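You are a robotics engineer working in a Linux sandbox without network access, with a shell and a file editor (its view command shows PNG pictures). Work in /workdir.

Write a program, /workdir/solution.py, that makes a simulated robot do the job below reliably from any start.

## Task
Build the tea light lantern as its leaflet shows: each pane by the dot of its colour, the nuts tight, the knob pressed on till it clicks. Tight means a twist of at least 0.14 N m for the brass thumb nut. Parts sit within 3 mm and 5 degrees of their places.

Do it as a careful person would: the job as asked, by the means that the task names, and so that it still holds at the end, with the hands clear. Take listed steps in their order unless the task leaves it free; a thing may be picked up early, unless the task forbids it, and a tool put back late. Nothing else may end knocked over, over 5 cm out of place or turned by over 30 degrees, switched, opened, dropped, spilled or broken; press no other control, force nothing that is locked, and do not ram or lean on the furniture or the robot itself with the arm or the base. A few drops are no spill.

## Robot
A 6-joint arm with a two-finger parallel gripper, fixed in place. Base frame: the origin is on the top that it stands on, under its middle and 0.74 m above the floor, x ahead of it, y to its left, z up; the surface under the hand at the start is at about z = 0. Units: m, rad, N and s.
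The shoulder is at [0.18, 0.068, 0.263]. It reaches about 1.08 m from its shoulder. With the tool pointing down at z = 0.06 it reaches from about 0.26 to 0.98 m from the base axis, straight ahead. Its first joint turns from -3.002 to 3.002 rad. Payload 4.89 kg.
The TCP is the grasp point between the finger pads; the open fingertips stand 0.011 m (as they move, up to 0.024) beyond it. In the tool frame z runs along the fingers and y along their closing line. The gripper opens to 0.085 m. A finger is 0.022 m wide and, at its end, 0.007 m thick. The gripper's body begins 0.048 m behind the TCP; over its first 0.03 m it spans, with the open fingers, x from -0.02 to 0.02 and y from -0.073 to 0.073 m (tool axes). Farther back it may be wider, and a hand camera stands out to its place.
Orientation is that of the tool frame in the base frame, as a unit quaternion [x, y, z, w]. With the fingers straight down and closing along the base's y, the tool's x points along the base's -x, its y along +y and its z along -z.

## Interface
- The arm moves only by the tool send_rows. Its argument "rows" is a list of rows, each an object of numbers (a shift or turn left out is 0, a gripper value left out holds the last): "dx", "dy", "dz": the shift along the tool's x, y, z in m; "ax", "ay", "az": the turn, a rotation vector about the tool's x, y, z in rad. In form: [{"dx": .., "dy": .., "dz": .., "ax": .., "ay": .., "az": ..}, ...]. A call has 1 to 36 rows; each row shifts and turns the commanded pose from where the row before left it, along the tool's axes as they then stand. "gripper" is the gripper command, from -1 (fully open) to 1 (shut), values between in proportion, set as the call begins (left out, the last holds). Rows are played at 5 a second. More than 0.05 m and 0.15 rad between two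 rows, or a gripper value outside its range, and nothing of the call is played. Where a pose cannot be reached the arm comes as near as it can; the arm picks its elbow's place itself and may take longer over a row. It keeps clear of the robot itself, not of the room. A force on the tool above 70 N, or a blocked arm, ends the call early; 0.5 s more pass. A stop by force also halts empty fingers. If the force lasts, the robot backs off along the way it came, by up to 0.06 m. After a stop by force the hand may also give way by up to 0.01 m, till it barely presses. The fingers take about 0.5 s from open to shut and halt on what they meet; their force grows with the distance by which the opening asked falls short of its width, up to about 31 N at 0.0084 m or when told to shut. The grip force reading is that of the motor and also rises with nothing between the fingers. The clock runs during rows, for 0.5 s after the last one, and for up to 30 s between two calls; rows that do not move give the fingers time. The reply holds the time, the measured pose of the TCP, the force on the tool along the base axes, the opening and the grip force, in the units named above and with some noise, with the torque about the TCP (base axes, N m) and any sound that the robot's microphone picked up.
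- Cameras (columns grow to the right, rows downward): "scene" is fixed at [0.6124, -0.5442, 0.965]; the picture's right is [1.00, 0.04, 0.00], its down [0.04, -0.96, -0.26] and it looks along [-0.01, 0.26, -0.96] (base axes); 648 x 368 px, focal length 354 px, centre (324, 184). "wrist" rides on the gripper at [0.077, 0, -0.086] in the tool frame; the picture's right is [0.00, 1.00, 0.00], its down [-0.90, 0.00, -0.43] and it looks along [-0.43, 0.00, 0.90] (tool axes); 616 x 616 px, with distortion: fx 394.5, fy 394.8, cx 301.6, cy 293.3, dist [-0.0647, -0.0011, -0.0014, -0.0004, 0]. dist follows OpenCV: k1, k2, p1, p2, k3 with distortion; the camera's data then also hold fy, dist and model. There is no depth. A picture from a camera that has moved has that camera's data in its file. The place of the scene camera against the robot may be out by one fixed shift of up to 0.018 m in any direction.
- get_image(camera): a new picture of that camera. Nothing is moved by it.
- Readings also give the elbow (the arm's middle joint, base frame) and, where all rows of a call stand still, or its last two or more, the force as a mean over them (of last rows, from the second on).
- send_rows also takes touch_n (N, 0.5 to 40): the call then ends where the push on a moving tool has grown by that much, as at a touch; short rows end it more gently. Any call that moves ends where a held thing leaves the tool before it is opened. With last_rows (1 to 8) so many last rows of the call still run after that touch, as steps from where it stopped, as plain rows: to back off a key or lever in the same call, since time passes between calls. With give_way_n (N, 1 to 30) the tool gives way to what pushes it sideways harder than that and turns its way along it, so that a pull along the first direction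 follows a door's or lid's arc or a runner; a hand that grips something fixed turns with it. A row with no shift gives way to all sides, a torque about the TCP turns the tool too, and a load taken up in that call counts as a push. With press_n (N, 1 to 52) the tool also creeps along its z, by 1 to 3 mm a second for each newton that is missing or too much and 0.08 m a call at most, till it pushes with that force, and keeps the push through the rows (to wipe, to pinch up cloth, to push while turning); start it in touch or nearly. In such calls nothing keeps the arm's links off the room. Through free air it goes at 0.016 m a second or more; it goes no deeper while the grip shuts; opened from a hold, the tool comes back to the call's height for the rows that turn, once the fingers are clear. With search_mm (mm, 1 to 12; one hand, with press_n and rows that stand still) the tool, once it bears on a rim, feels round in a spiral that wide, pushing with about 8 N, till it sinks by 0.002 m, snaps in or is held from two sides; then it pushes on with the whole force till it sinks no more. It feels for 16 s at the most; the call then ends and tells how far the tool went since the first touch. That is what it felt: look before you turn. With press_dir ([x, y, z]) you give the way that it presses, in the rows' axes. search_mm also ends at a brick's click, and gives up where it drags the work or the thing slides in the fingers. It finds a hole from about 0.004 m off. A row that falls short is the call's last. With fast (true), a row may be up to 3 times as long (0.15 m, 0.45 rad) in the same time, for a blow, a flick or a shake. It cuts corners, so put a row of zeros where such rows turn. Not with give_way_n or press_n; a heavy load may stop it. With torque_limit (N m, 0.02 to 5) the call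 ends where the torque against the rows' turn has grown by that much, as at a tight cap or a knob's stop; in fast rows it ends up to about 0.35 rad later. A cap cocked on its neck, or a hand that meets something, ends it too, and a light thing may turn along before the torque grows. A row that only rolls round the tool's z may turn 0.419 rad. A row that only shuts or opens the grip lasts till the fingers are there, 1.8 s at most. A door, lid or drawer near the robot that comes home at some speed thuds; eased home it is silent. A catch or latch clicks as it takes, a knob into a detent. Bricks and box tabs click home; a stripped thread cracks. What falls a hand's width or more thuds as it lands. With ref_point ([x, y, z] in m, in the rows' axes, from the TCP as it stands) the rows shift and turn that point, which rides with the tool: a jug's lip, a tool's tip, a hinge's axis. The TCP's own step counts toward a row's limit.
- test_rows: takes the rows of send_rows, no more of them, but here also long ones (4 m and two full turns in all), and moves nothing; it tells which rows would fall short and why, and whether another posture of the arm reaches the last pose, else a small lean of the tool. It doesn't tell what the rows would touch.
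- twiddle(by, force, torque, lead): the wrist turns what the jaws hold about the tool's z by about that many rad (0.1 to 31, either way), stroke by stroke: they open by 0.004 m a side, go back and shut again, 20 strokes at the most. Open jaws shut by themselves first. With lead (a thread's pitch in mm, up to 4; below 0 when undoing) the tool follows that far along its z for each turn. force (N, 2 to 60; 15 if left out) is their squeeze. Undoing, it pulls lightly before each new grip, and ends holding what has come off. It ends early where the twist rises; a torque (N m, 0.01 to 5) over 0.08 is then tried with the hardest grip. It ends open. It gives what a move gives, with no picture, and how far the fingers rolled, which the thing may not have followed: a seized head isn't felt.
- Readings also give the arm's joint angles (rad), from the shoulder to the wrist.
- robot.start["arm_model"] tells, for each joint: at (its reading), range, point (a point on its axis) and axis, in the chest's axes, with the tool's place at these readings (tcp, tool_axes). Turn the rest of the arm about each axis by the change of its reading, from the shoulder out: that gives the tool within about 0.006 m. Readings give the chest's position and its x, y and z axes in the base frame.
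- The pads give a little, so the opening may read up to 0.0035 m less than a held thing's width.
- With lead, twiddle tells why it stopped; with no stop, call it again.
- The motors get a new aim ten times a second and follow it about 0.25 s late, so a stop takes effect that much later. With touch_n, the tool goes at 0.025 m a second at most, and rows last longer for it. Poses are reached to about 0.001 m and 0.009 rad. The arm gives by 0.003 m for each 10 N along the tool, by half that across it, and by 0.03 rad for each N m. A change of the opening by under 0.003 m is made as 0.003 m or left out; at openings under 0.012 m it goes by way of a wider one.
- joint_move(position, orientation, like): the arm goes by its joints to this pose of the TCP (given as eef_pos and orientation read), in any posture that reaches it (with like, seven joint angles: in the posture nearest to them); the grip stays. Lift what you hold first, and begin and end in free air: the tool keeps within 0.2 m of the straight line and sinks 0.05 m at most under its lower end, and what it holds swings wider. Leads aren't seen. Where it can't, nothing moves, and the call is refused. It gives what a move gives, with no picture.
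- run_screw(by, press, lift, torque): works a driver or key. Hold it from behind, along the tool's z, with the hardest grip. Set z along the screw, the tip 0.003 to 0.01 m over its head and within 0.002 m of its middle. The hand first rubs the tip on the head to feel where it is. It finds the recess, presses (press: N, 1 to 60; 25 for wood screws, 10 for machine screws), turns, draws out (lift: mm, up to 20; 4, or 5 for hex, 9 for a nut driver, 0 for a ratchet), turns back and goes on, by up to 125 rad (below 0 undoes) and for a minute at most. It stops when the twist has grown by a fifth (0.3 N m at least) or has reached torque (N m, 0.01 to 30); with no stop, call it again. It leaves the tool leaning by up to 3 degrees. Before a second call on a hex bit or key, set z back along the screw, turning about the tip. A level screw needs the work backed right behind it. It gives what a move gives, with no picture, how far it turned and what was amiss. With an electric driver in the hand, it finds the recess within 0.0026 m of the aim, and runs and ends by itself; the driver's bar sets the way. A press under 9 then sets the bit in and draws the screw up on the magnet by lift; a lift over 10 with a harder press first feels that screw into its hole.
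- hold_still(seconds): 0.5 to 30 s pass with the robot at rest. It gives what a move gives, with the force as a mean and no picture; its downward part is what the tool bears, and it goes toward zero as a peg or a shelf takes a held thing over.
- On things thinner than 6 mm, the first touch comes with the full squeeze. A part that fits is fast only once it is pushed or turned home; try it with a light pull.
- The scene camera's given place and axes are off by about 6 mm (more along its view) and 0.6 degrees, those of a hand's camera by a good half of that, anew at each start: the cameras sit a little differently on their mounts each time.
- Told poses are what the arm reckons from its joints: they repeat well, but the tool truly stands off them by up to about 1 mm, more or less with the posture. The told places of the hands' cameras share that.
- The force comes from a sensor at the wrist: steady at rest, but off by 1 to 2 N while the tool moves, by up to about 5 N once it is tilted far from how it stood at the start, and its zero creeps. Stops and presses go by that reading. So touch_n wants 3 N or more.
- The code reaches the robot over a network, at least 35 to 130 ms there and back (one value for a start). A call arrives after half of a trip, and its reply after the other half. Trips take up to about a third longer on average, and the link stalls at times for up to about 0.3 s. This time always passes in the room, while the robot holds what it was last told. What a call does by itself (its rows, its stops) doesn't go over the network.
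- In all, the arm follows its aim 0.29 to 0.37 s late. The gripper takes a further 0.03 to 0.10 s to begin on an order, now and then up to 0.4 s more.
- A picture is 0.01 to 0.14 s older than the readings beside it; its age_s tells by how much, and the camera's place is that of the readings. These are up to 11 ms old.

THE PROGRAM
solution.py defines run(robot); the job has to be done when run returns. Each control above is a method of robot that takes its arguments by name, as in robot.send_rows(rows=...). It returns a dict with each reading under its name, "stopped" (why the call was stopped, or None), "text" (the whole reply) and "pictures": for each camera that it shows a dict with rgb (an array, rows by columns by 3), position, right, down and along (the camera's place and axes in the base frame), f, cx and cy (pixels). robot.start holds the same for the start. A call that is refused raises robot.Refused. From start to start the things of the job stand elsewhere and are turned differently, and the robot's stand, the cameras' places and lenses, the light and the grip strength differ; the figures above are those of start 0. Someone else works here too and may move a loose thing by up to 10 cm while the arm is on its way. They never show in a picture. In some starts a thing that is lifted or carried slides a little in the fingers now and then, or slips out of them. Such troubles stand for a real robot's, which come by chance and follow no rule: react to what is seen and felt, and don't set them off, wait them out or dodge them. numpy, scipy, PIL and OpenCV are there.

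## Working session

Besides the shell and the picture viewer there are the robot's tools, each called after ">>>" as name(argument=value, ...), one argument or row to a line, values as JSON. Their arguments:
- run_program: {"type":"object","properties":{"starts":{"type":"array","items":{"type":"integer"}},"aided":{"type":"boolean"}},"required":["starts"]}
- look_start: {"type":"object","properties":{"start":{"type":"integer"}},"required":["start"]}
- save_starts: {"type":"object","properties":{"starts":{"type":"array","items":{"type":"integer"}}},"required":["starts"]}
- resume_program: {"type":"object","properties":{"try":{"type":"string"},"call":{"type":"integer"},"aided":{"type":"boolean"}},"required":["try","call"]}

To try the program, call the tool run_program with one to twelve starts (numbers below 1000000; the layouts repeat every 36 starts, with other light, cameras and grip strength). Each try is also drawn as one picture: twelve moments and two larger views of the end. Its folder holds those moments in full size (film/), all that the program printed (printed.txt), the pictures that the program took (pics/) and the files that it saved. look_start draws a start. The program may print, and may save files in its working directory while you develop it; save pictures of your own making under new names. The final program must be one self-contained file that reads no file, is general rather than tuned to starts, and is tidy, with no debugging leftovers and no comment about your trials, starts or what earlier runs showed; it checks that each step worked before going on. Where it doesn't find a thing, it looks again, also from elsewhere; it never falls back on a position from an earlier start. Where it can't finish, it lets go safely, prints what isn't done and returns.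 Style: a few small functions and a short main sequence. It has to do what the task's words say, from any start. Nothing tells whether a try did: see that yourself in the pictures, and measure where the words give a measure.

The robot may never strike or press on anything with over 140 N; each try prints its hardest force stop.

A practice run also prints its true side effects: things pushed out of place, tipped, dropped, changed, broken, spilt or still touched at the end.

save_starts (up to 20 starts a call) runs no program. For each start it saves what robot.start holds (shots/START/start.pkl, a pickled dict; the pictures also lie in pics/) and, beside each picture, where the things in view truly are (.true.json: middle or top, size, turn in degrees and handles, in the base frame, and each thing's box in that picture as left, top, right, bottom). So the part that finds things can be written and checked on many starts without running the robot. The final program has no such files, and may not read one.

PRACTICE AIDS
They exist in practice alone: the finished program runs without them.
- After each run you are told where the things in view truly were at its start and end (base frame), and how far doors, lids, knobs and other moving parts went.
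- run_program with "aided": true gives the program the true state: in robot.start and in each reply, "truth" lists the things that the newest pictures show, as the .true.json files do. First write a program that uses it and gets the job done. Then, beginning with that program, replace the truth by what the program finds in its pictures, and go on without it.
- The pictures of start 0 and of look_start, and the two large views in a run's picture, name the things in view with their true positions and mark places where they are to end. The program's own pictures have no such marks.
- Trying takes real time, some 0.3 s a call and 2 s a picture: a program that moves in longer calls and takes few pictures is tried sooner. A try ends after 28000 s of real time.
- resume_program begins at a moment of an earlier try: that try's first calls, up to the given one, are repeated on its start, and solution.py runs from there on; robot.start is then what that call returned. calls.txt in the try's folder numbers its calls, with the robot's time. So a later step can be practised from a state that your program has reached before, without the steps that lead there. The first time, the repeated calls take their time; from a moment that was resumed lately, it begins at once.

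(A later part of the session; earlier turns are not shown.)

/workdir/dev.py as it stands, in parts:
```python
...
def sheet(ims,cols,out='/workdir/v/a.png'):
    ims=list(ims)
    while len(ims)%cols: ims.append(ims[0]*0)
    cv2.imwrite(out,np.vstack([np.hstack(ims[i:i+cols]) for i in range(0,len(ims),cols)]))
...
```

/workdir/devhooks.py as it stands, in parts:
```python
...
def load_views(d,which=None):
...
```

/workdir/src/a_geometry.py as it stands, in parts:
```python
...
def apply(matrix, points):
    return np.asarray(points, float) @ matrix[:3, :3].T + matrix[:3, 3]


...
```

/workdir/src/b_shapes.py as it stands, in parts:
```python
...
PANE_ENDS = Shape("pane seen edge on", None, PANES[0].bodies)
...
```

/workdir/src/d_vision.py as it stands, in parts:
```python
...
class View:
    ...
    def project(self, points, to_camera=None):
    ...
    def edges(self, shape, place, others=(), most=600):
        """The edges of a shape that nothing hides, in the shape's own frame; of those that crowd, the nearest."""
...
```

```bash
cd /workdir; grep -E "CHECK" runs/019_start15/log.txt | tail -1; sed -n '/CHECKPOINT 8/,/CHECKPOINT 9/p' runs/019_start0/log.txt | grep -v miss | cut -c1-150 | head -60; echo; sed -n '/CHECKPOINT 7/,$p' runs/019_start15/log.txt | grep -v miss | head -120| cut -c1-170
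```

```text
 847 CHECKPOINT 9 real 1357.95
 473 CHECKPOINT 8 real 511.67
 473 grasp yellow pane [758.3 -530.6 80.0] cost 3.72 rank 0 posture [-0.80 -0.23 43.5] lean 1.44 way 3
 480   see yellow pane [2.54 -7.05 0.05] [-4.26 0.02 -1.87] 0.55 1.00
 489   closed 3 0.00 2.70 25.90
 489   hold moved [-0.00 -0.82 0.00] [0.31 -0.00 -0.11] 0.43
 491   seat [0.00 48.0 20.5] 180.00 drop 0
 494     v77 truth-est (tool axes) [-0.12 0.04 0.19] tilt 0
 494   hold [0.83 -0.00 -0.90] [0.00 0.81 -0.00] 0.90 gap 2.70
 494   lantern [-0.49 -0.07 0.00] -0.02 0.62
 498     v78 truth-est (tool axes) [-0.44 0.29 -0.50] tilt 0
 498   hold [2.07 -0.01 -1.69] [0.00 1.51 -0.01] 0.85 gap 2.70
 498   SLID
 498   lantern [0.26 -0.22 0.00] -0.00 0.56
 501     stop [573.8 -275.4 168.6] gap 2.70 stopped in row 8: the force on the tool changed by as much as was asked; the commanded pos 
 501   lower 91 False foot [-0.25 48.1 95.6] [0.00 -0.90 1.20]
 506     stop [575.7 -276.7 168.7] gap 2.70 stopped in row 8: the force on the tool changed by as much as was asked; the commanded pos 
 506   lower 91 False foot [0.22 46.5 95.7] [-1.60 -1.60 0.20]
 510     stop [575.2 -274.0 170.8] gap 2.70 stopped in row 6: the force on the tool changed by as much as was asked; the commanded pos 
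 510   lower 91 False foot [1.63 48.6 97.8] [-1.70 -2.90 -1.10]
 518     stop [574.0 -275.4 168.0] gap 2.70 stopped in row 10: the force on the tool changed by as much as was asked; the commanded po 
 518   lower 91 False foot [1.15 48.7 95.0] [-0.40 -0.50 1.20]
 519     v79 truth-est (tool axes) [-1.27 0.73 1.92] tilt 2
 519   hold [-1.14 -0.00 0.86] [-0.00 -0.66 -0.00] 0.86 gap 2.70
 519   lantern [0.46 0.77 0.00] -0.62 0.60
 524   lower 91 True foot [-1.21 48.6 90.6] [0.00 -0.80 0.80]
 529   lower 26.50 True foot [-1.57 48.3 26.2] [-0.60 -0.20 0.60]
 531     stop [573.4 -275.4 96.3] gap 2.70 stopped in row 8: the force on the tool changed by as much as was asked; the commanded pos 
 531   lower 14.50 False foot [-1.58 47.8 23.3] [-0.30 -0.70 1.70]
 533     stop [573.9 -274.7 95.9] gap 2.70 stopped in row 7: the force on the tool changed by as much as was asked; the commanded pos 
 533   lower 14.50 False foot [-1.25 47.9 22.9] [-0.10 -0.50 1.10]
 540   lower 91 True foot [-1.96 47.7 90.6] [-0.20 -0.50 0.60]
 545   lower 26.50 True foot [-1.17 48.2 25.8] [0.10 -0.60 1.10]
 547     stop [573.5 -276.0 96.6] gap 2.70 stopped in row 8: the force on the tool changed by as much as was asked; the commanded pos 
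 547   lower 14.50 False foot [-1.31 47.7 23.6] [-0.20 -0.70 1.50]
 549     stop [573.8 -276.0 96.5] gap 2.70 stopped in row 7: the force on the tool changed by as much as was asked; the commanded pos 
 549   lower 14.50 False foot [-1.10 47.5 23.5] [-0.40 -1.00 2.00]
 556     stop [575.0 -276.0 167.8] gap 2.70 stopped in row 9: the force on the tool changed by as much as was asked; the commanded pos 
 556   lower 91 False foot [0.06 46.7 94.8] [0.10 -0.70 0.70]
 559     stop [576.5 -274.6 172.4] gap 2.70 stopped in row 5: the force on the tool changed by as much as was asked; the commanded pos 
 559   lower 91 False foot [1.17 45.9 99.4] [-0.20 -0.80 0.30]
 560     v80 truth-est (tool axes) [-2.00 0.27 1.61] tilt 1
 560   hold [-3.24 0.07 8.50] [0.00 -3.85 0.03] 0.75 gap 2.70
 560   SLID
 560   lantern [0.04 0.03 0.00] 0.01 0.61
 565   lower 91 True foot [2.74 47.4 91.1] [0.00 -0.40 0.50]
 569     stop [576.4 -273.4 120.4] gap 2.70 stopped in row 18: the force on the tool changed by as much as was asked; the commanded po 
 569   lower 26.50 False foot [0.26 47.6 39.0] [-2.60 -4.00 -0.80]
 575   lower 14.50 True foot [-0.21 47.0 15.7] [-5.10 -3.60 3.30]
 581   lower 91 True foot [1.84 48.9 91.6] [0.10 -0.60 0.00]
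 586     stop [575.6 -272.2 120.3] gap 2.70 stopped in row 18: the force on the tool changed by as much as was asked; the commanded po 
 586   lower 26.50 False foot [0.22 48.7 38.9] [-0.40 -2.70 -1.40]
 591   lower 14.50 True foot [0.17 48.4 15.6] [-4.80 -5.00 3.10]
 599   lower 91 True foot [-0.09 50.7 90.7] [0.10 -0.30 0.20]
 600     stop [573.9 -271.8 171.2] gap 2.70 stopped in row 3: the force on the tool changed by as much as was asked; the commanded pos 
 600   lower 26.50 False foot [0.26 50.3 89.8] [0.00 -0.90 0.90]
 602     stop [574.1 -271.2 171.1] gap 2.70 stopped in row 7: the force on the tool changed by as much as was asked; the commanded pos 
 602   lower 14.50 False foot [0.83 50.6 89.7] [0.00 -1.40 1.40]
 608   lower 91 True foot [-0.29 50.5 91.7] [-0.20 -0.50 -0.10]
 610     stop [573.6 -272.5 170.9] gap 2.70 stopped in row 3: the force on the tool changed by as much as was asked; the commanded pos 
 610   lower 26.50 False foot [-0.45 50.0 89.5] [-0.60 -0.40 1.00]

 338 CHECKPOINT 7 real 333.01
 338 grasp red pane [973.1 -388.6 78.2] cost 9.55 rank 0 posture [-0.47 0.41 13.4] lean 30.15 way 3
 344     stop [997.5 -362.5 165.2] gap 84.80 None 
 345   see red pane [0.21 -1.32 0.05] [-0.29 -0.00 0.28] 0.66 0.78
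 356   closed 3 0.00 2.90 37.90
 356   hold moved [-0.00 0.11 0.00] [-0.02 0.00 0.06] 0.48
 358   seat [-0.00 -48.0 20.5] 180.00 drop 10
 362     v62 truth-est (tool axes) [-0.03 0.19 0.54] tilt 0
 362   hold [-0.48 -0.00 0.08] [-0.00 0.05 -0.00] 0.60 gap 2.90
 362   lantern [0.06 0.24 0.00] -0.03 0.52
 365     v63 truth-est (tool axes) [-0.06 -0.82 -0.20] tilt 0
 365   hold [-18.4 -0.02 -1.58] [0.01 -12.2 0.02] 0.59 gap 2.90
 365   SLID
 365   lantern [-0.15 0.03 0.00] 0.04 0.57
 369     stop [777.5 -375.3 170.7] gap 2.90 stopped in row 4: the force on the tool changed by as much as was asked; the commanded pos 
 369   lower 91 False foot [-0.92 -48.1 102.5] [-0.30 -0.40 1.10]
 375     stop [780.5 -374.2 173.2] gap 2.90 stopped in row 5: the force on the tool changed by as much as was asked; the commanded pos 
 375   lower 91 False foot [-0.61 -49.0 103.9] [-2.10 -1.40 0.20]
 381     stop [779.5 -372.7 173.2] gap 2.90 stopped in row 5: the force on the tool changed by as much as was asked; the commanded pos 
 381   lower 91 False foot [0.13 -47.7 104.1] [-1.10 -1.80 0.80]
 386     stop [778.5 -372.5 172.5] gap 2.90 stopped in row 5: the force on the tool changed by as much as was asked; the commanded pos 
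 386   lower 91 False foot [0.08 -46.4 103.6] [-1.30 -2.70 1.80]
 387     v64 truth-est (tool axes) [7.91 -0.68 4.16] tilt 4
 387   hold [3.58 0.02 8.68] [-0.00 3.27 -0.01] 0.68 gap 2.90
 387   SLID
 387   lantern [-3.61 -3.26 0.00] -3.20 0.57
 395   lower 91 True foot [-0.02 -47.8 91.7] [-0.90 1.20 0.60]
 396     stop [773.4 -381.4 168.1] gap 2.90 stopped in row 3: the force on the tool changed by as much as was asked; the commanded pos 
 396   lower 30.50 False foot [-0.02 -47.7 91.3] [-0.30 0.80 1.30]
 402     stop [772.0 -382.3 168.4] gap 2.90 stopped in row 10: the force on the tool changed by as much as was asked; the commanded po 
 402   lower 91 False foot [-1.57 -48.3 91.6] [-0.30 0.40 0.00]
 408     stop [774.5 -382.1 171.6] gap 2.90 stopped in row 10: the force on the tool changed by as much as was asked; the commanded po 
 408   lower 91 False foot [0.57 -49.6 94.8] [-1.00 1.50 0.20]
 413   lower 91 True foot [1.89 -49.8 91.7] [0.40 2.60 1.40]
 414     stop [775.3 -381.3 168.3] gap 2.90 stopped in row 3: the force on the tool changed by as much as was asked; the commanded pos 
 414   lower 30.50 False foot [1.84 -49.9 91.6] [0.20 1.90 1.50]
 416     v65 truth-est (tool axes) [5.65 0.11 -4.87] tilt 1
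 416   hold [-3.40 -0.04 -3.60] [0.01 -3.59 0.03] 0.61 gap 2.90
 416   SLID
 416   lantern [-3.61 -4.05 0.00] 1.52 0.57
 420     stop [777.4 -384.5 170.4] gap 2.90 stopped in row 8: the force on the tool changed by as much as was asked; the commanded pos 
 420   lower 91 False foot [1.86 -47.9 96.6] [-1.20 0.60 0.80]
 425     stop [776.9 -382.8 167.4] gap 2.90 stopped in row 9: the force on the tool changed by as much as was asked; the commanded pos 
 425   lower 91 False foot [1.64 -46.9 93.3] [-0.80 -0.60 0.80]
 429     stop [775.3 -381.8 167.5] gap 2.90 stopped in row 9: the force on the tool changed by as much as was asked; the commanded pos 
 429   lower 91 False foot [0.96 -45.1 93.4] [-0.70 -0.40 0.70]
 435     stop [772.8 -383.1 167.7] gap 2.90 stopped in row 10: the force on the tool changed by as much as was asked; the commanded po 
 435   lower 91 False foot [-1.03 -45.2 93.9] [0.10 -0.80 -0.30]
 436     v66 truth-est (tool axes) [6.72 -0.27 -0.54] tilt 4
 436   hold [7.61 0.01 -0.06] [-0.01 4.53 -0.02] 0.72 gap 2.90
 436   SLID
 436   lantern [-3.32 -3.81 0.00] -0.89 0.58
 443     stop [770.1 -390.2 170.1] gap 2.90 stopped in row 6: the force on the tool changed by as much as was asked; the commanded pos 
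 443   lower 91 False foot [-5.01 -44.4 95.8] [-1.40 0.70 -1.00]
 449     stop [773.5 -389.1 168.3] gap 2.90 stopped in row 10: the force on the tool changed by as much as was asked; the commanded po 
 449   lower 91 False foot [-2.41 -47.6 93.7] [-1.40 -1.00 0.30]
 454     stop [775.3 -391.0 168.4] gap 2.90 stopped in row 10: the force on the tool changed by as much as was asked; the commanded po 
 454   lower 91 False foot [-1.72 -49.1 93.9] [-1.30 0.50 0.70]
 459     stop [777.4 -391.5 167.2] gap 2.90 stopped in row 9: the force on the tool changed by as much as was asked; the commanded pos 
 459   lower 91 False foot [-0.22 -51.0 92.8] [0.50 0.00 1.60]
 460     v67 truth-est (tool axes) [2.25 0.02 -2.37] tilt 0
 460   hold [-3.76 -0.00 -2.36] [0.00 -3.45 0.00] 0.57 gap 2.90
 460   SLID
 460   lantern [-2.60 -3.06 0.00] 1.14 0.59
 463     stop [779.6 -394.7 171.0] gap 2.90 stopped in row 6: the force on the tool changed by as much as was asked; the commanded pos 
 463   lower 91 False foot [0.32 -51.3 98.8] [4.10 1.40 0.10]
 464 TROUBLE the red pane would not go into its place
 464   seat [-0.00 -48.0 20.5] 180.00 drop 0
 465     v68 truth-est (tool axes) [3.89 -0.09 0.91] tilt 4
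 465   hold [6.20 0.00 -3.44] [0.00 2.41 0.00] 0.65 gap 2.90
 465   SLID
 465   lantern [-1.44 -1.14 0.00] -1.38 0.59
 469     v69 truth-est (tool axes) [-0.80 -0.79 4.62] tilt 2
 469   hold [-4.41 0.01 -1.10] [-0.00 -3.87 -0.01] 0.87 gap 2.90
 469   SLID
 469   lantern [-0.03 0.15 0.00] 0.04 0.58
 472     stop [779.6 -391.4 166.7] gap 2.90 stopped in row 6: the force on the tool changed by as much as was asked; the commanded pos 
 472   lower 91 False foot [-0.68 -47.8 97.5] [1.10 1.10 0.70]
 477   lower 91 True foot [1.39 -48.7 91.2] [-0.50 -0.60 -0.30]
 479     stop [781.3 -391.4 136.5] gap 2.90 stopped in row 9: the force on the tool changed by as much as was asked; the commanded pos 
 479   lower 26.50 False foot [0.28 -48.9 67.2] [-1.90 -2.40 -3.80]
 483     stop [781.8 -391.4 131.7] gap 2.90 stopped in row 14: the force on the tool changed by as much as was asked; the commanded po 
 483   lower 14.50 False foot [1.12 -49.6 62.5] [-2.90 -2.40 -1.30]
 488     stop [781.7 -390.2 165.6] gap 2.90 stopped in row 8: the force on the tool changed by as much as was asked; the commanded pos 
 488   lower 91 False foot [0.68 -47.8 96.1] [1.10 -0.10 0.40]
 492     stop [779.8 -389.3 167.1] gap 2.90 stopped in row 6: the force on the tool changed by as much as was asked; the commanded pos 
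 492   lower 91 False foot [0.59 -46.7 97.9] [0.30 0.20 -0.20]
 493     v70 truth-est (tool axes) [1.35 -0.22 5.33] tilt 5
 493   hold [0.10 -0.00 -0.10] [-0.00 0.65 -0.00] 0.54 gap 2.90
 493   lantern [0.35 -0.53 0.00] 0.22 0.58
 498     stop [779.6 -391.6 167.1] gap 2.90 stopped in row 7: the force on the tool changed by as much as was asked; the commanded pos 
 498   lower 91 False foot [-0.83 -47.8 98.0] [2.60 2.90 0.90]
 503     stop [781.1 -393.0 166.7] gap 2.90 stopped in row 7: the force on the tool changed by as much as was asked; the commanded pos 
 503   lower 91 False foot [-1.15 -49.2 97.4] [0.10 1.30 0.50]
 509   lower 91 True foot [-0.06 -49.6 90.2] [0.10 0.40 -0.60]
 512     stop [781.3 -392.6 128.6] gap 2.90 stopped in row 12: the force on the tool changed by as much as was asked; the commanded po 
 512   lower 26.50 False foot [-0.14 -49.4 59.5] [-1.10 -2.30 -5.50]
 515     stop [781.4 -392.8 128.1] gap 2.90 stopped in row 11: the force on the tool changed by as much as was asked; the commanded po 
 515   lower 14.50 False foot [-0.16 -49.6 59.0] [-1.90 -0.10 -1.90]
 522   lower 91 True foot [1.09 -49.2 90.9] [-0.40 0.00 0.40]
 524     stop [782.4 -391.9 135.3] gap 2.90 stopped in row 10: the force on the tool changed by as much as was asked; the commanded po 
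 524   lower 26.50 False foot [0.17 -49.9 65.9] [-1.00 -2.80 -3.20]
 527     stop [782.1 -392.3 130.9] gap 2.90 stopped in row 13: the force on the tool changed by as much as was asked; the commanded po 
 527   lower 14.50 False foot [0.31 -49.9 61.7] [-2.40 -4.30 -0.40]
 529     v71 truth-est (tool axes) [0.92 0.10 5.78] tilt 5
 529   hold [-2.84 -0.00 -0.62] [0.00 -2.15 0.00] 0.82 gap 2.90
 529   SLID
 529   lantern [0.04 -0.98 0.00] 0.27 0.62
 535   lower 91 True foot [3.21 -47.7 91.1] [0.00 0.60 0.40]
 537     stop [785.1 -390.5 148.1] gap 2.90 stopped in row 6: the force on the tool changed by as much as was asked; the commanded pos 
 537   lower 26.50 False foot [3.34 -48.6 79.5] [0.00 -1.80 -1.90]
 539     stop [784.9 -390.6 147.3] gap 2.90 stopped in row 9: the force on the tool changed by as much as was asked; the commanded pos 
 539   lower 14.50 False foot [3.25 -48.6 78.8] [-0.20 -1.00 -0.80]
 547     stop [783.2 -388.8 166.2] gap 2.90 stopped in row 6: the force on the tool changed by as much as was asked; the commanded pos 
 547   lower 91 False foot [1.90 -46.3 97.4] [-0.10 -0.40 0.70]
 551     stop [781.6 -389.3 166.4] gap 2.90 stopped in row 7: the force on the tool changed by as much as was asked; the commanded pos 
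 551   lower 91 False foot [1.28 -45.9 97.8] [0.90 0.60 0.70]
 556     stop [779.8 -391.2 168.5] gap 3.20 stopped in row 5: the force on the tool changed by as much as was asked; the commanded pos 
 556   lower 91 False foot [-0.22 -46.7 100.2] [1.00 -0.40 -0.10]
 557     v72 truth-est (tool axes) [2.22 -0.50 6.81] tilt 6
```

```bash
cd /workdir; cat > e11.py <<'E'
from dev import *
ims=[]
for d,ks in (('runs/019_start15',[61,62,63,64]),('runs/019_start0',[76,77,78,80])):
    for v in load_views(d,ks):
        im=v.rgb[:,:,::-1].copy()
        if v.meta['held']:
            for p in v.project(apply(v.tool@v.meta['hold'],PANE_ENDS.edges[:,:3])): cv2.line(im,(int(p[0])+14,int(p[1])),(int(p[0])+30,int(p[1])),(255,255,0),1)
        ims.append(cv2.resize(im[40:616,222:382],None,fx=1.5,fy=1.5,interpolation=cv2.INTER_CUBIC))
sheet(ims,8)
E
python e11.py
```

```text
(no output)
```

View /workdir/v/a.png

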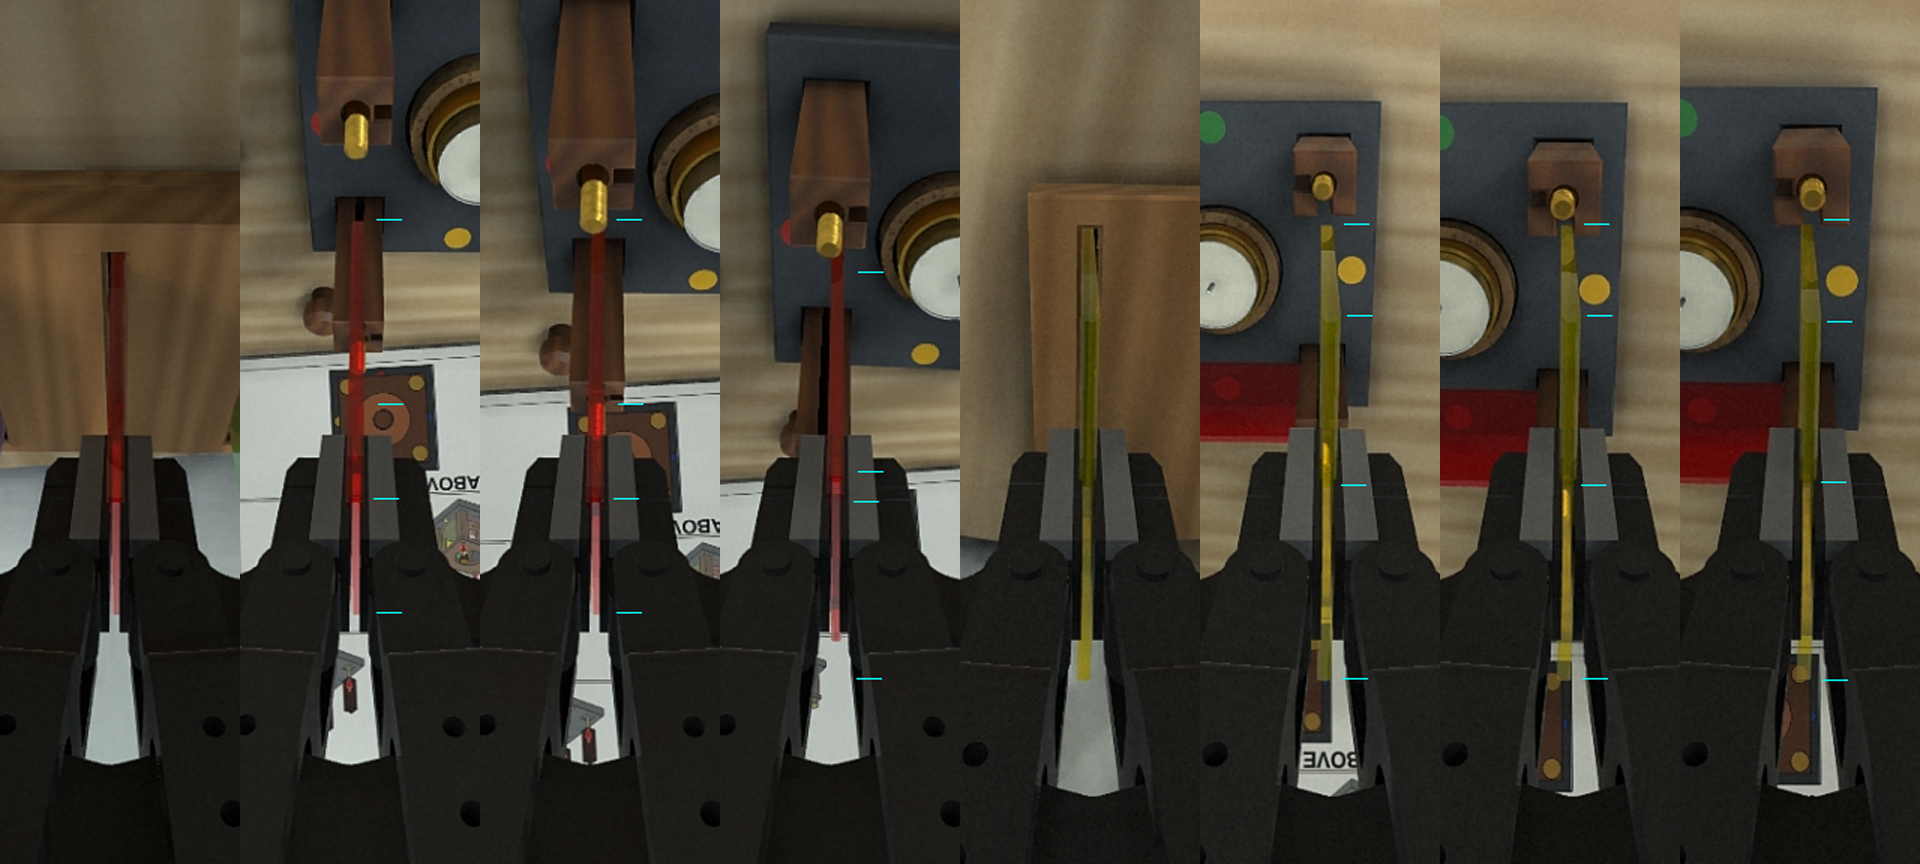

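```bash
cd /workdir; sed -n '/CHECKPOINT 0/,/CHECKPOINT 1 /p' runs/019_start0/log.txt | grep -v -E "miss|spot" | cut -c1-170 | head -50; sed -n '/CHECKPOINT 15/,/twiddle/p' runs/019_start0/log.txt | cut -c1-170; sed -n '/CHECKPOINT 17/,$p' runs/019_start0/log.txt | cut -c1-170
```

```text
  40 CHECKPOINT 0 real 37.07
  40 grasp coaster [336.4 -55.6 26.3] cost 1.59 rank 0 posture [-0.66 -0.39 634.6] lean 6.00 way 3
  50   see coaster [0.25 -0.56 0.00] [0.00 0.00 0.00] 0.57 1.00
  58   see coaster [-1.69 -2.24 0.00] [0.00 0.00 0.00] 0.02 0.00
  58 TROUBLE the coaster has gone from its place
  66   see post [-0.43 -0.71 0.00] [0.00 0.00 -1.21] 0.68 0.97
  66   see post [0.36 0.21 0.00] [0.00 0.00 -2.85] 0.60 0.89
  66 grasp coaster [266.4 -13.4 24.7] cost 11.44 rank 0 posture [-0.50 -0.46 630.0] lean 24.00 way 3
  71   see coaster [0.42 -0.31 0.00] [0.00 0.00 0.00] 0.57 1.00
  79     stop [267.2 -14.1 29.6] gap 74.10 stopped in row 4: the force on the tool changed by as much as was asked; the commanded pos 
  79 TROUBLE the fingers met something beside the coaster
  87   see coaster [-0.40 0.00 0.00] [0.00 0.00 0.00] 0.62 1.00
  87 grasp coaster [266.4 -13.7 24.7] cost 11.43 rank 0 posture [-0.50 -0.46 629.9] lean 24.00 way 3
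  91   see coaster [0.04 -0.08 0.00] [0.00 0.00 0.00] 0.59 1.00
  98     stop [266.8 -13.9 29.4] gap 74.10 stopped in row 4: the force on the tool changed by as much as was asked; the commanded pos 
  98 TROUBLE the fingers met something beside the coaster
 106   see coaster [-0.20 0.11 0.00] [0.00 0.00 0.00] 0.63 1.00
 106 grasp coaster [266.3 -13.7 24.7] cost 11.43 rank 0 posture [-0.50 -0.46 630.1] lean 24.00 way 3
 111   see coaster [0.52 -0.25 0.00] [0.00 0.00 0.00] 0.59 1.00
 118   see coaster [0.08 0.41 0.00] [0.00 0.00 0.00] 0.35 1.00
 120   closed 56 51.00 55.80 17.80
 120   hold moved [0.29 -0.44 0.13] [0.07 0.00 0.00] 0.33
 125 set down coaster [242.5 -318.1 0.00]
 129   lower 6.00 True foot [-260.3 258.0 5.28] [0.00 -0.50 -1.10]
 131     stop [247.5 -325.3 24.7] gap 55.80 stopped in row 9: the force on the tool changed by as much as was asked; the commanded pos 
 131   lower -8.00 False foot [-260.2 258.0 0.31] [0.20 -1.00 -0.50]
 135 grasp coaster [242.4 -318.7 26.4] cost 0.01 rank 0 posture [-1.42 0.02 570.1] lean 0.00 way 3
 139   see coaster [0.05 0.30 0.00] [0.00 0.00 0.00] 0.57 1.00
 146   see coaster [0.21 0.09 0.00] [0.00 0.00 -0.00] 0.50 1.00
 148   closed 56 51.00 55.40 17.60
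 148   hold moved [-0.11 -0.61 -0.00] [0.19 -0.11 0.00] 0.45
 150   seat [0.00 0.00 17.0] -59.92 drop 0
 153     v29 truth-est (tool axes) [-0.28 0.43 0.07] tilt 0
 153   hold [0.01 -0.01 0.00] [0.01 0.01 -0.00] 0.75 gap 55.40
 153   lantern [-0.05 0.06 0.00] -0.02 0.52
 159     v30 truth-est (tool axes) [0.21 -0.09 0.07] tilt 1
 159   hold [0.02 0.01 -0.01] [-0.04 0.02 -0.00] 0.87 gap 55.40
 159   lantern [0.64 -0.10 0.00] 0.07 0.59
 164   lower 18.00 True foot [0.33 -0.01 18.6] [-0.40 -1.70 0.30]
 164   lower 23.00 True foot [0.33 -0.01 18.6] [-0.40 -1.70 0.30]
 165     stop [609.2 -308.3 43.0] gap 55.40 stopped in row 5: the force on the tool changed by as much as was asked; the commanded pos 
 165   lower 11.00 False foot [0.15 -0.14 17.1] [0.00 -1.00 0.70]
 169   left True [-0.80 0.49 0.00] 0.63
 169 CHECKPOINT 1 real 149.45
1334 CHECKPOINT 15 real 2134.42
1334 grasp nut [690.2 -404.4 28.9] cost 9.51 rank 0 posture [-0.72 -0.98 157.5] lean 6.00 way 3
1339   see nut [0.53 -0.18 0.00] [0.00 0.00 0.00] 0.46 1.00
1347   see nut [0.17 0.00 0.00] [0.00 0.00 0.00] 0.45 1.00
1348   closed 22 17.00 21.10 17.70
1348   hold moved [0.09 -0.24 0.01] [-0.09 -0.03 0.00] 0.35
1354 set down nut [508.5 -443.9 0.00]
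1355   miss [0.24 0.08 -1.05] 0
1357   lower 6.00 True foot [-167.5 -25.2 5.77] [-0.10 -0.70 -0.70]
1359     stop [510.3 -445.5 29.3] gap 21.10 stopped in row 9: the force on the tool changed by as much as was asked; the commanded pos 
1359   lower -8.00 False foot [-167.5 -24.9 0.37] [-0.30 -1.00 0.20]
1363 grasp nut [508.1 -443.8 29.0] cost 0.00 rank 0 posture [-0.99 -0.01 295.7] lean 0.00 way 3
1367   see nut [-0.04 0.14 0.00] [0.00 0.00 -0.00] 0.48 1.00
1376   see nut [0.21 0.07 0.00] [0.00 0.00 0.00] 0.46 1.00
1377   closed 22 17.00 21.80 16.90
1377   hold moved [0.25 -0.54 -0.00] [0.16 -0.00 -0.00] 0.28
1379   seat [48.0 -48.0 111.0] -89.79 drop 0
1382     v125 truth-est (tool axes) [2.35 -95.4 38.1] tilt 0
1382   hold [-0.31 0.00 -0.08] [0.00 -1.20 0.00] 0.70 gap 21.80
1382   lantern [0.61 1.99 0.00] -1.04 0.45
1384     v126 truth-est (tool axes) [-0.94 -95.3 14.8] tilt 0
1384   hold [-0.15 0.02 -0.02] [-0.00 -0.55 0.00] 0.69 gap 21.80
1384   lantern [0.18 -0.38 0.00] -0.01 0.36
1388   miss [0.29 -0.24 0.18] 1
1389   lower 112.00 True foot [48.7 -47.1 112.2] [-0.30 -2.60 -4.30]
1389   lower 117.00 True foot [48.7 -47.1 112.2] [-0.30 -2.60 -4.30]
1391     stop [675.3 -305.0 140.4] gap 21.80 stopped in row 6: the force on the tool changed by as much as was asked; the commanded pos 
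1391   lower 105.00 False foot [48.7 -47.4 111.5] [-0.30 -0.40 0.20]
1454   twiddle 18.15 108.53 None 
1585 CHECKPOINT 17 real 2564.01
1585 grasp knob [682.0 -190.4 32.0] cost 0.75 rank 0 posture [-0.50 0.28 275.3] lean 0.00 way 3
1590   see knob [-0.17 -0.06 0.00] [0.00 0.00 0.00] 0.46 1.00
1599   see knob [0.24 -0.21 0.00] [0.00 0.00 0.00] 0.54 1.00
1600   closed 24 19.00 24.20 17.80
1600   hold moved [0.08 0.24 0.00] [-0.03 0.03 0.00] 0.38
1602   seat [0.00 0.00 141.5] -44.96 drop 0
1605   hold [0.01 0.04 0.01] [-0.03 0.05 0.00] 0.67 gap 24.20
1605   lantern [0.26 -0.27 0.00] -0.13 0.52
1608   hold [0.01 0.02 0.01] [-0.09 0.04 0.00] 0.66 gap 24.20
1608   lantern [0.04 0.16 0.00] 0.05 0.52
1610   miss [0.28 0.28 0.08] 1
1612   lower 144 True foot [-0.42 0.34 143.2] [0.10 -1.40 0.30]
1612   lower 147.50 True foot [-0.42 0.34 143.2] [0.10 -1.40 0.30]
1614     stop [607.4 -304.8 173.6] gap 24.20 stopped in row 7: the force on the tool changed by as much as was asked; the commanded pos 
1614   lower 135.50 False foot [-0.18 -0.21 141.6] [0.90 -1.10 1.10]
1629     stop [607.5 -304.8 190.7] gap 0.00 stopped in row 27: the force on the tool changed by as much as was asked; the commanded po 
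1631   press 12 -0.67 (0.50 0.40 11.00) 
1634   press 22 -1.97 (-4.30 3.70 22.50) heard: snap
1636   left True [-0.67 0.01 0.00] 0.33
1636 CHECKPOINT 18 real 2631.95
```

```bash
cd /workdir; cat > e12.py <<'E'
from dev import *
vs=load_views('runs/019_start0',[16,17,20,21,22,23])
sheet([cv2.resize(v.rgb[:,:,::-1],(500,500)) for v in vs],3)
print([(v.number,v.meta['t']) for v in vs])
E
python e12.py
```

```text
[(16, 66.2), (17, 70.8), (20, 91.2), (21, 103.2), (22, 106.3), (23, 110.7)]
```

View /workdir/v/a.png

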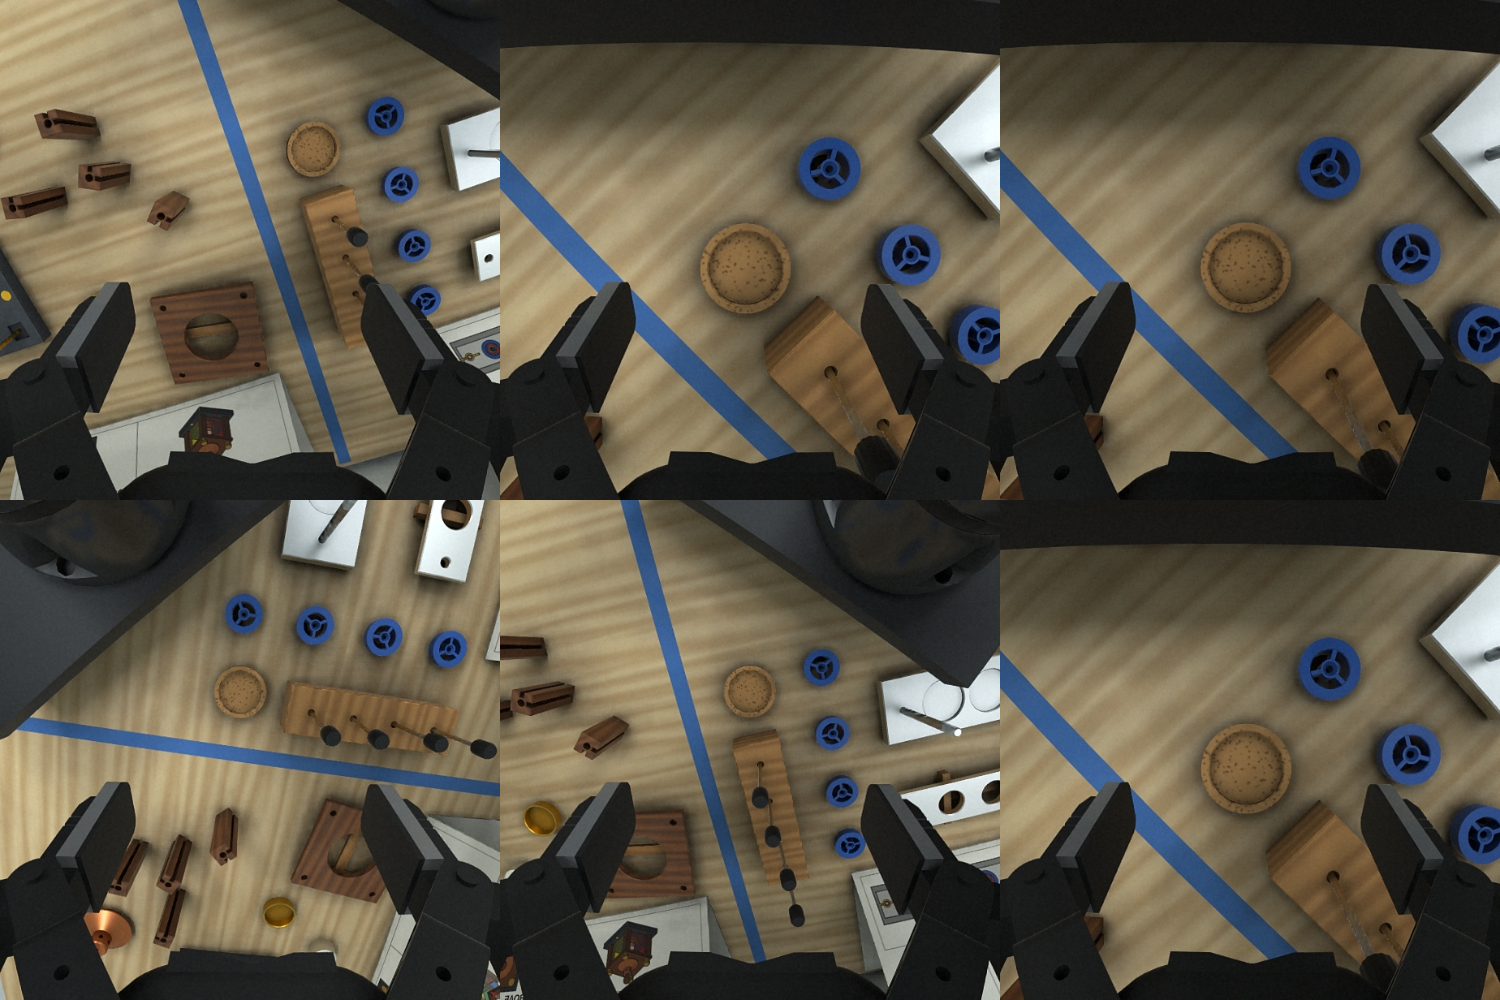

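```bash
cd /workdir; grep -E "  lantern" runs/019_start0/log.txt | awk '{printf "%s:%s ", $1, $NF}'; echo; grep -E "  hold \[" runs/019_start0/log.txt | awk '{printf "%s:%s ", $1, $(NF-2)}'; echo; sed -n '/CHECKPOINT 12/,/CHECKPOINT 15/p' runs/019_start0/log.txt | grep -E "lower|miss|lantern"; free -m; grep -c . runs/019_start0/calls.txt; grep -m3 -A3 twiddle runs/019_start0/calls.txt | cut -c1-300
```

```text
153:0.52 159:0.59 188:0.57 193:0.59 222:0.59 228:0.62 258:0.66 261:0.70 304:0.56 306:0.61 344:0.61 346:0.64 388:0.63 390:0.64 439:0.63 442:0.60 494:0.62 498:0.56 519:0.60 560:0.61 613:0.61 662:0.54 665:0.57 704:0.54 707:0.54 747:0.34 749:0.36 782:0.49 785:0.46 969:0.48 972:0.40 1164:0.46 1166:0.40 1382:0.45 1384:0.36 1572:0.41 1575:0.40 1605:0.52 1608:0.52 
153:0.75 159:0.87 188:0.77 193:0.84 222:0.72 228:0.85 258:0.83 261:0.83 304:0.81 306:0.79 344:0.87 346:0.87 388:0.88 390:0.90 439:0.84 442:0.88 494:0.90 498:0.85 519:0.86 560:0.75 613:0.65 662:0.90 665:0.91 704:0.94 707:0.92 747:0.75 749:0.72 782:0.66 785:0.67 969:0.60 972:0.66 1164:0.63 1166:0.70 1382:0.70 1384:0.69 1572:0.91 1575:0.91 1605:0.67 1608:0.66 
 782   lantern [-0.15 0.25 0.00] -0.10 0.49
 785   lantern [0.21 -0.08 0.00] 0.08 0.46
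 787   miss [0.45 0.48 0.04] 1
 789   lower 112.00 True foot [47.4 48.2 112.6] [2.80 0.00 0.10]
 789   lower 117.00 True foot [47.4 48.2 112.6] [2.80 0.00 0.10]
 790   lower 105.00 False foot [47.2 48.6 111.4] [0.20 -0.50 0.40]
 969   lantern [0.07 0.70 0.00] 0.79 0.48
 972   lantern [-0.16 -0.10 0.00] -0.02 0.40
 973   miss [0.53 -0.36 -0.54] 0
 976   lower 112.00 False foot [-48.3 -47.4 111.2] [-0.30 -2.30 -1.90]
1164   lantern [-0.81 0.65 0.00] -0.42 0.46
1166   lantern [0.07 0.01 0.00] -0.06 0.40
1171   miss [-0.42 -0.13 0.04] 3
1172   lower 112.00 True foot [-47.6 47.7 112.6] [-0.30 -0.50 -0.40]
1172   lower 117.00 True foot [-47.6 47.7 112.6] [-0.30 -0.50 -0.40]
1174   lower 105.00 False foot [-48.0 47.8 110.8] [-0.40 -0.70 0.40]
               total        used        free      shared  buff/cache   available
Mem:            3984         313        3581          13         313        3671
Swap:              0           0           0
775
587 852.9 s twiddle
588 912.9 s twiddle
589 946.2 s twiddle
590 947.8 s send_rows
591 949.1 s send_rows
592 950.5 s send_rows
```

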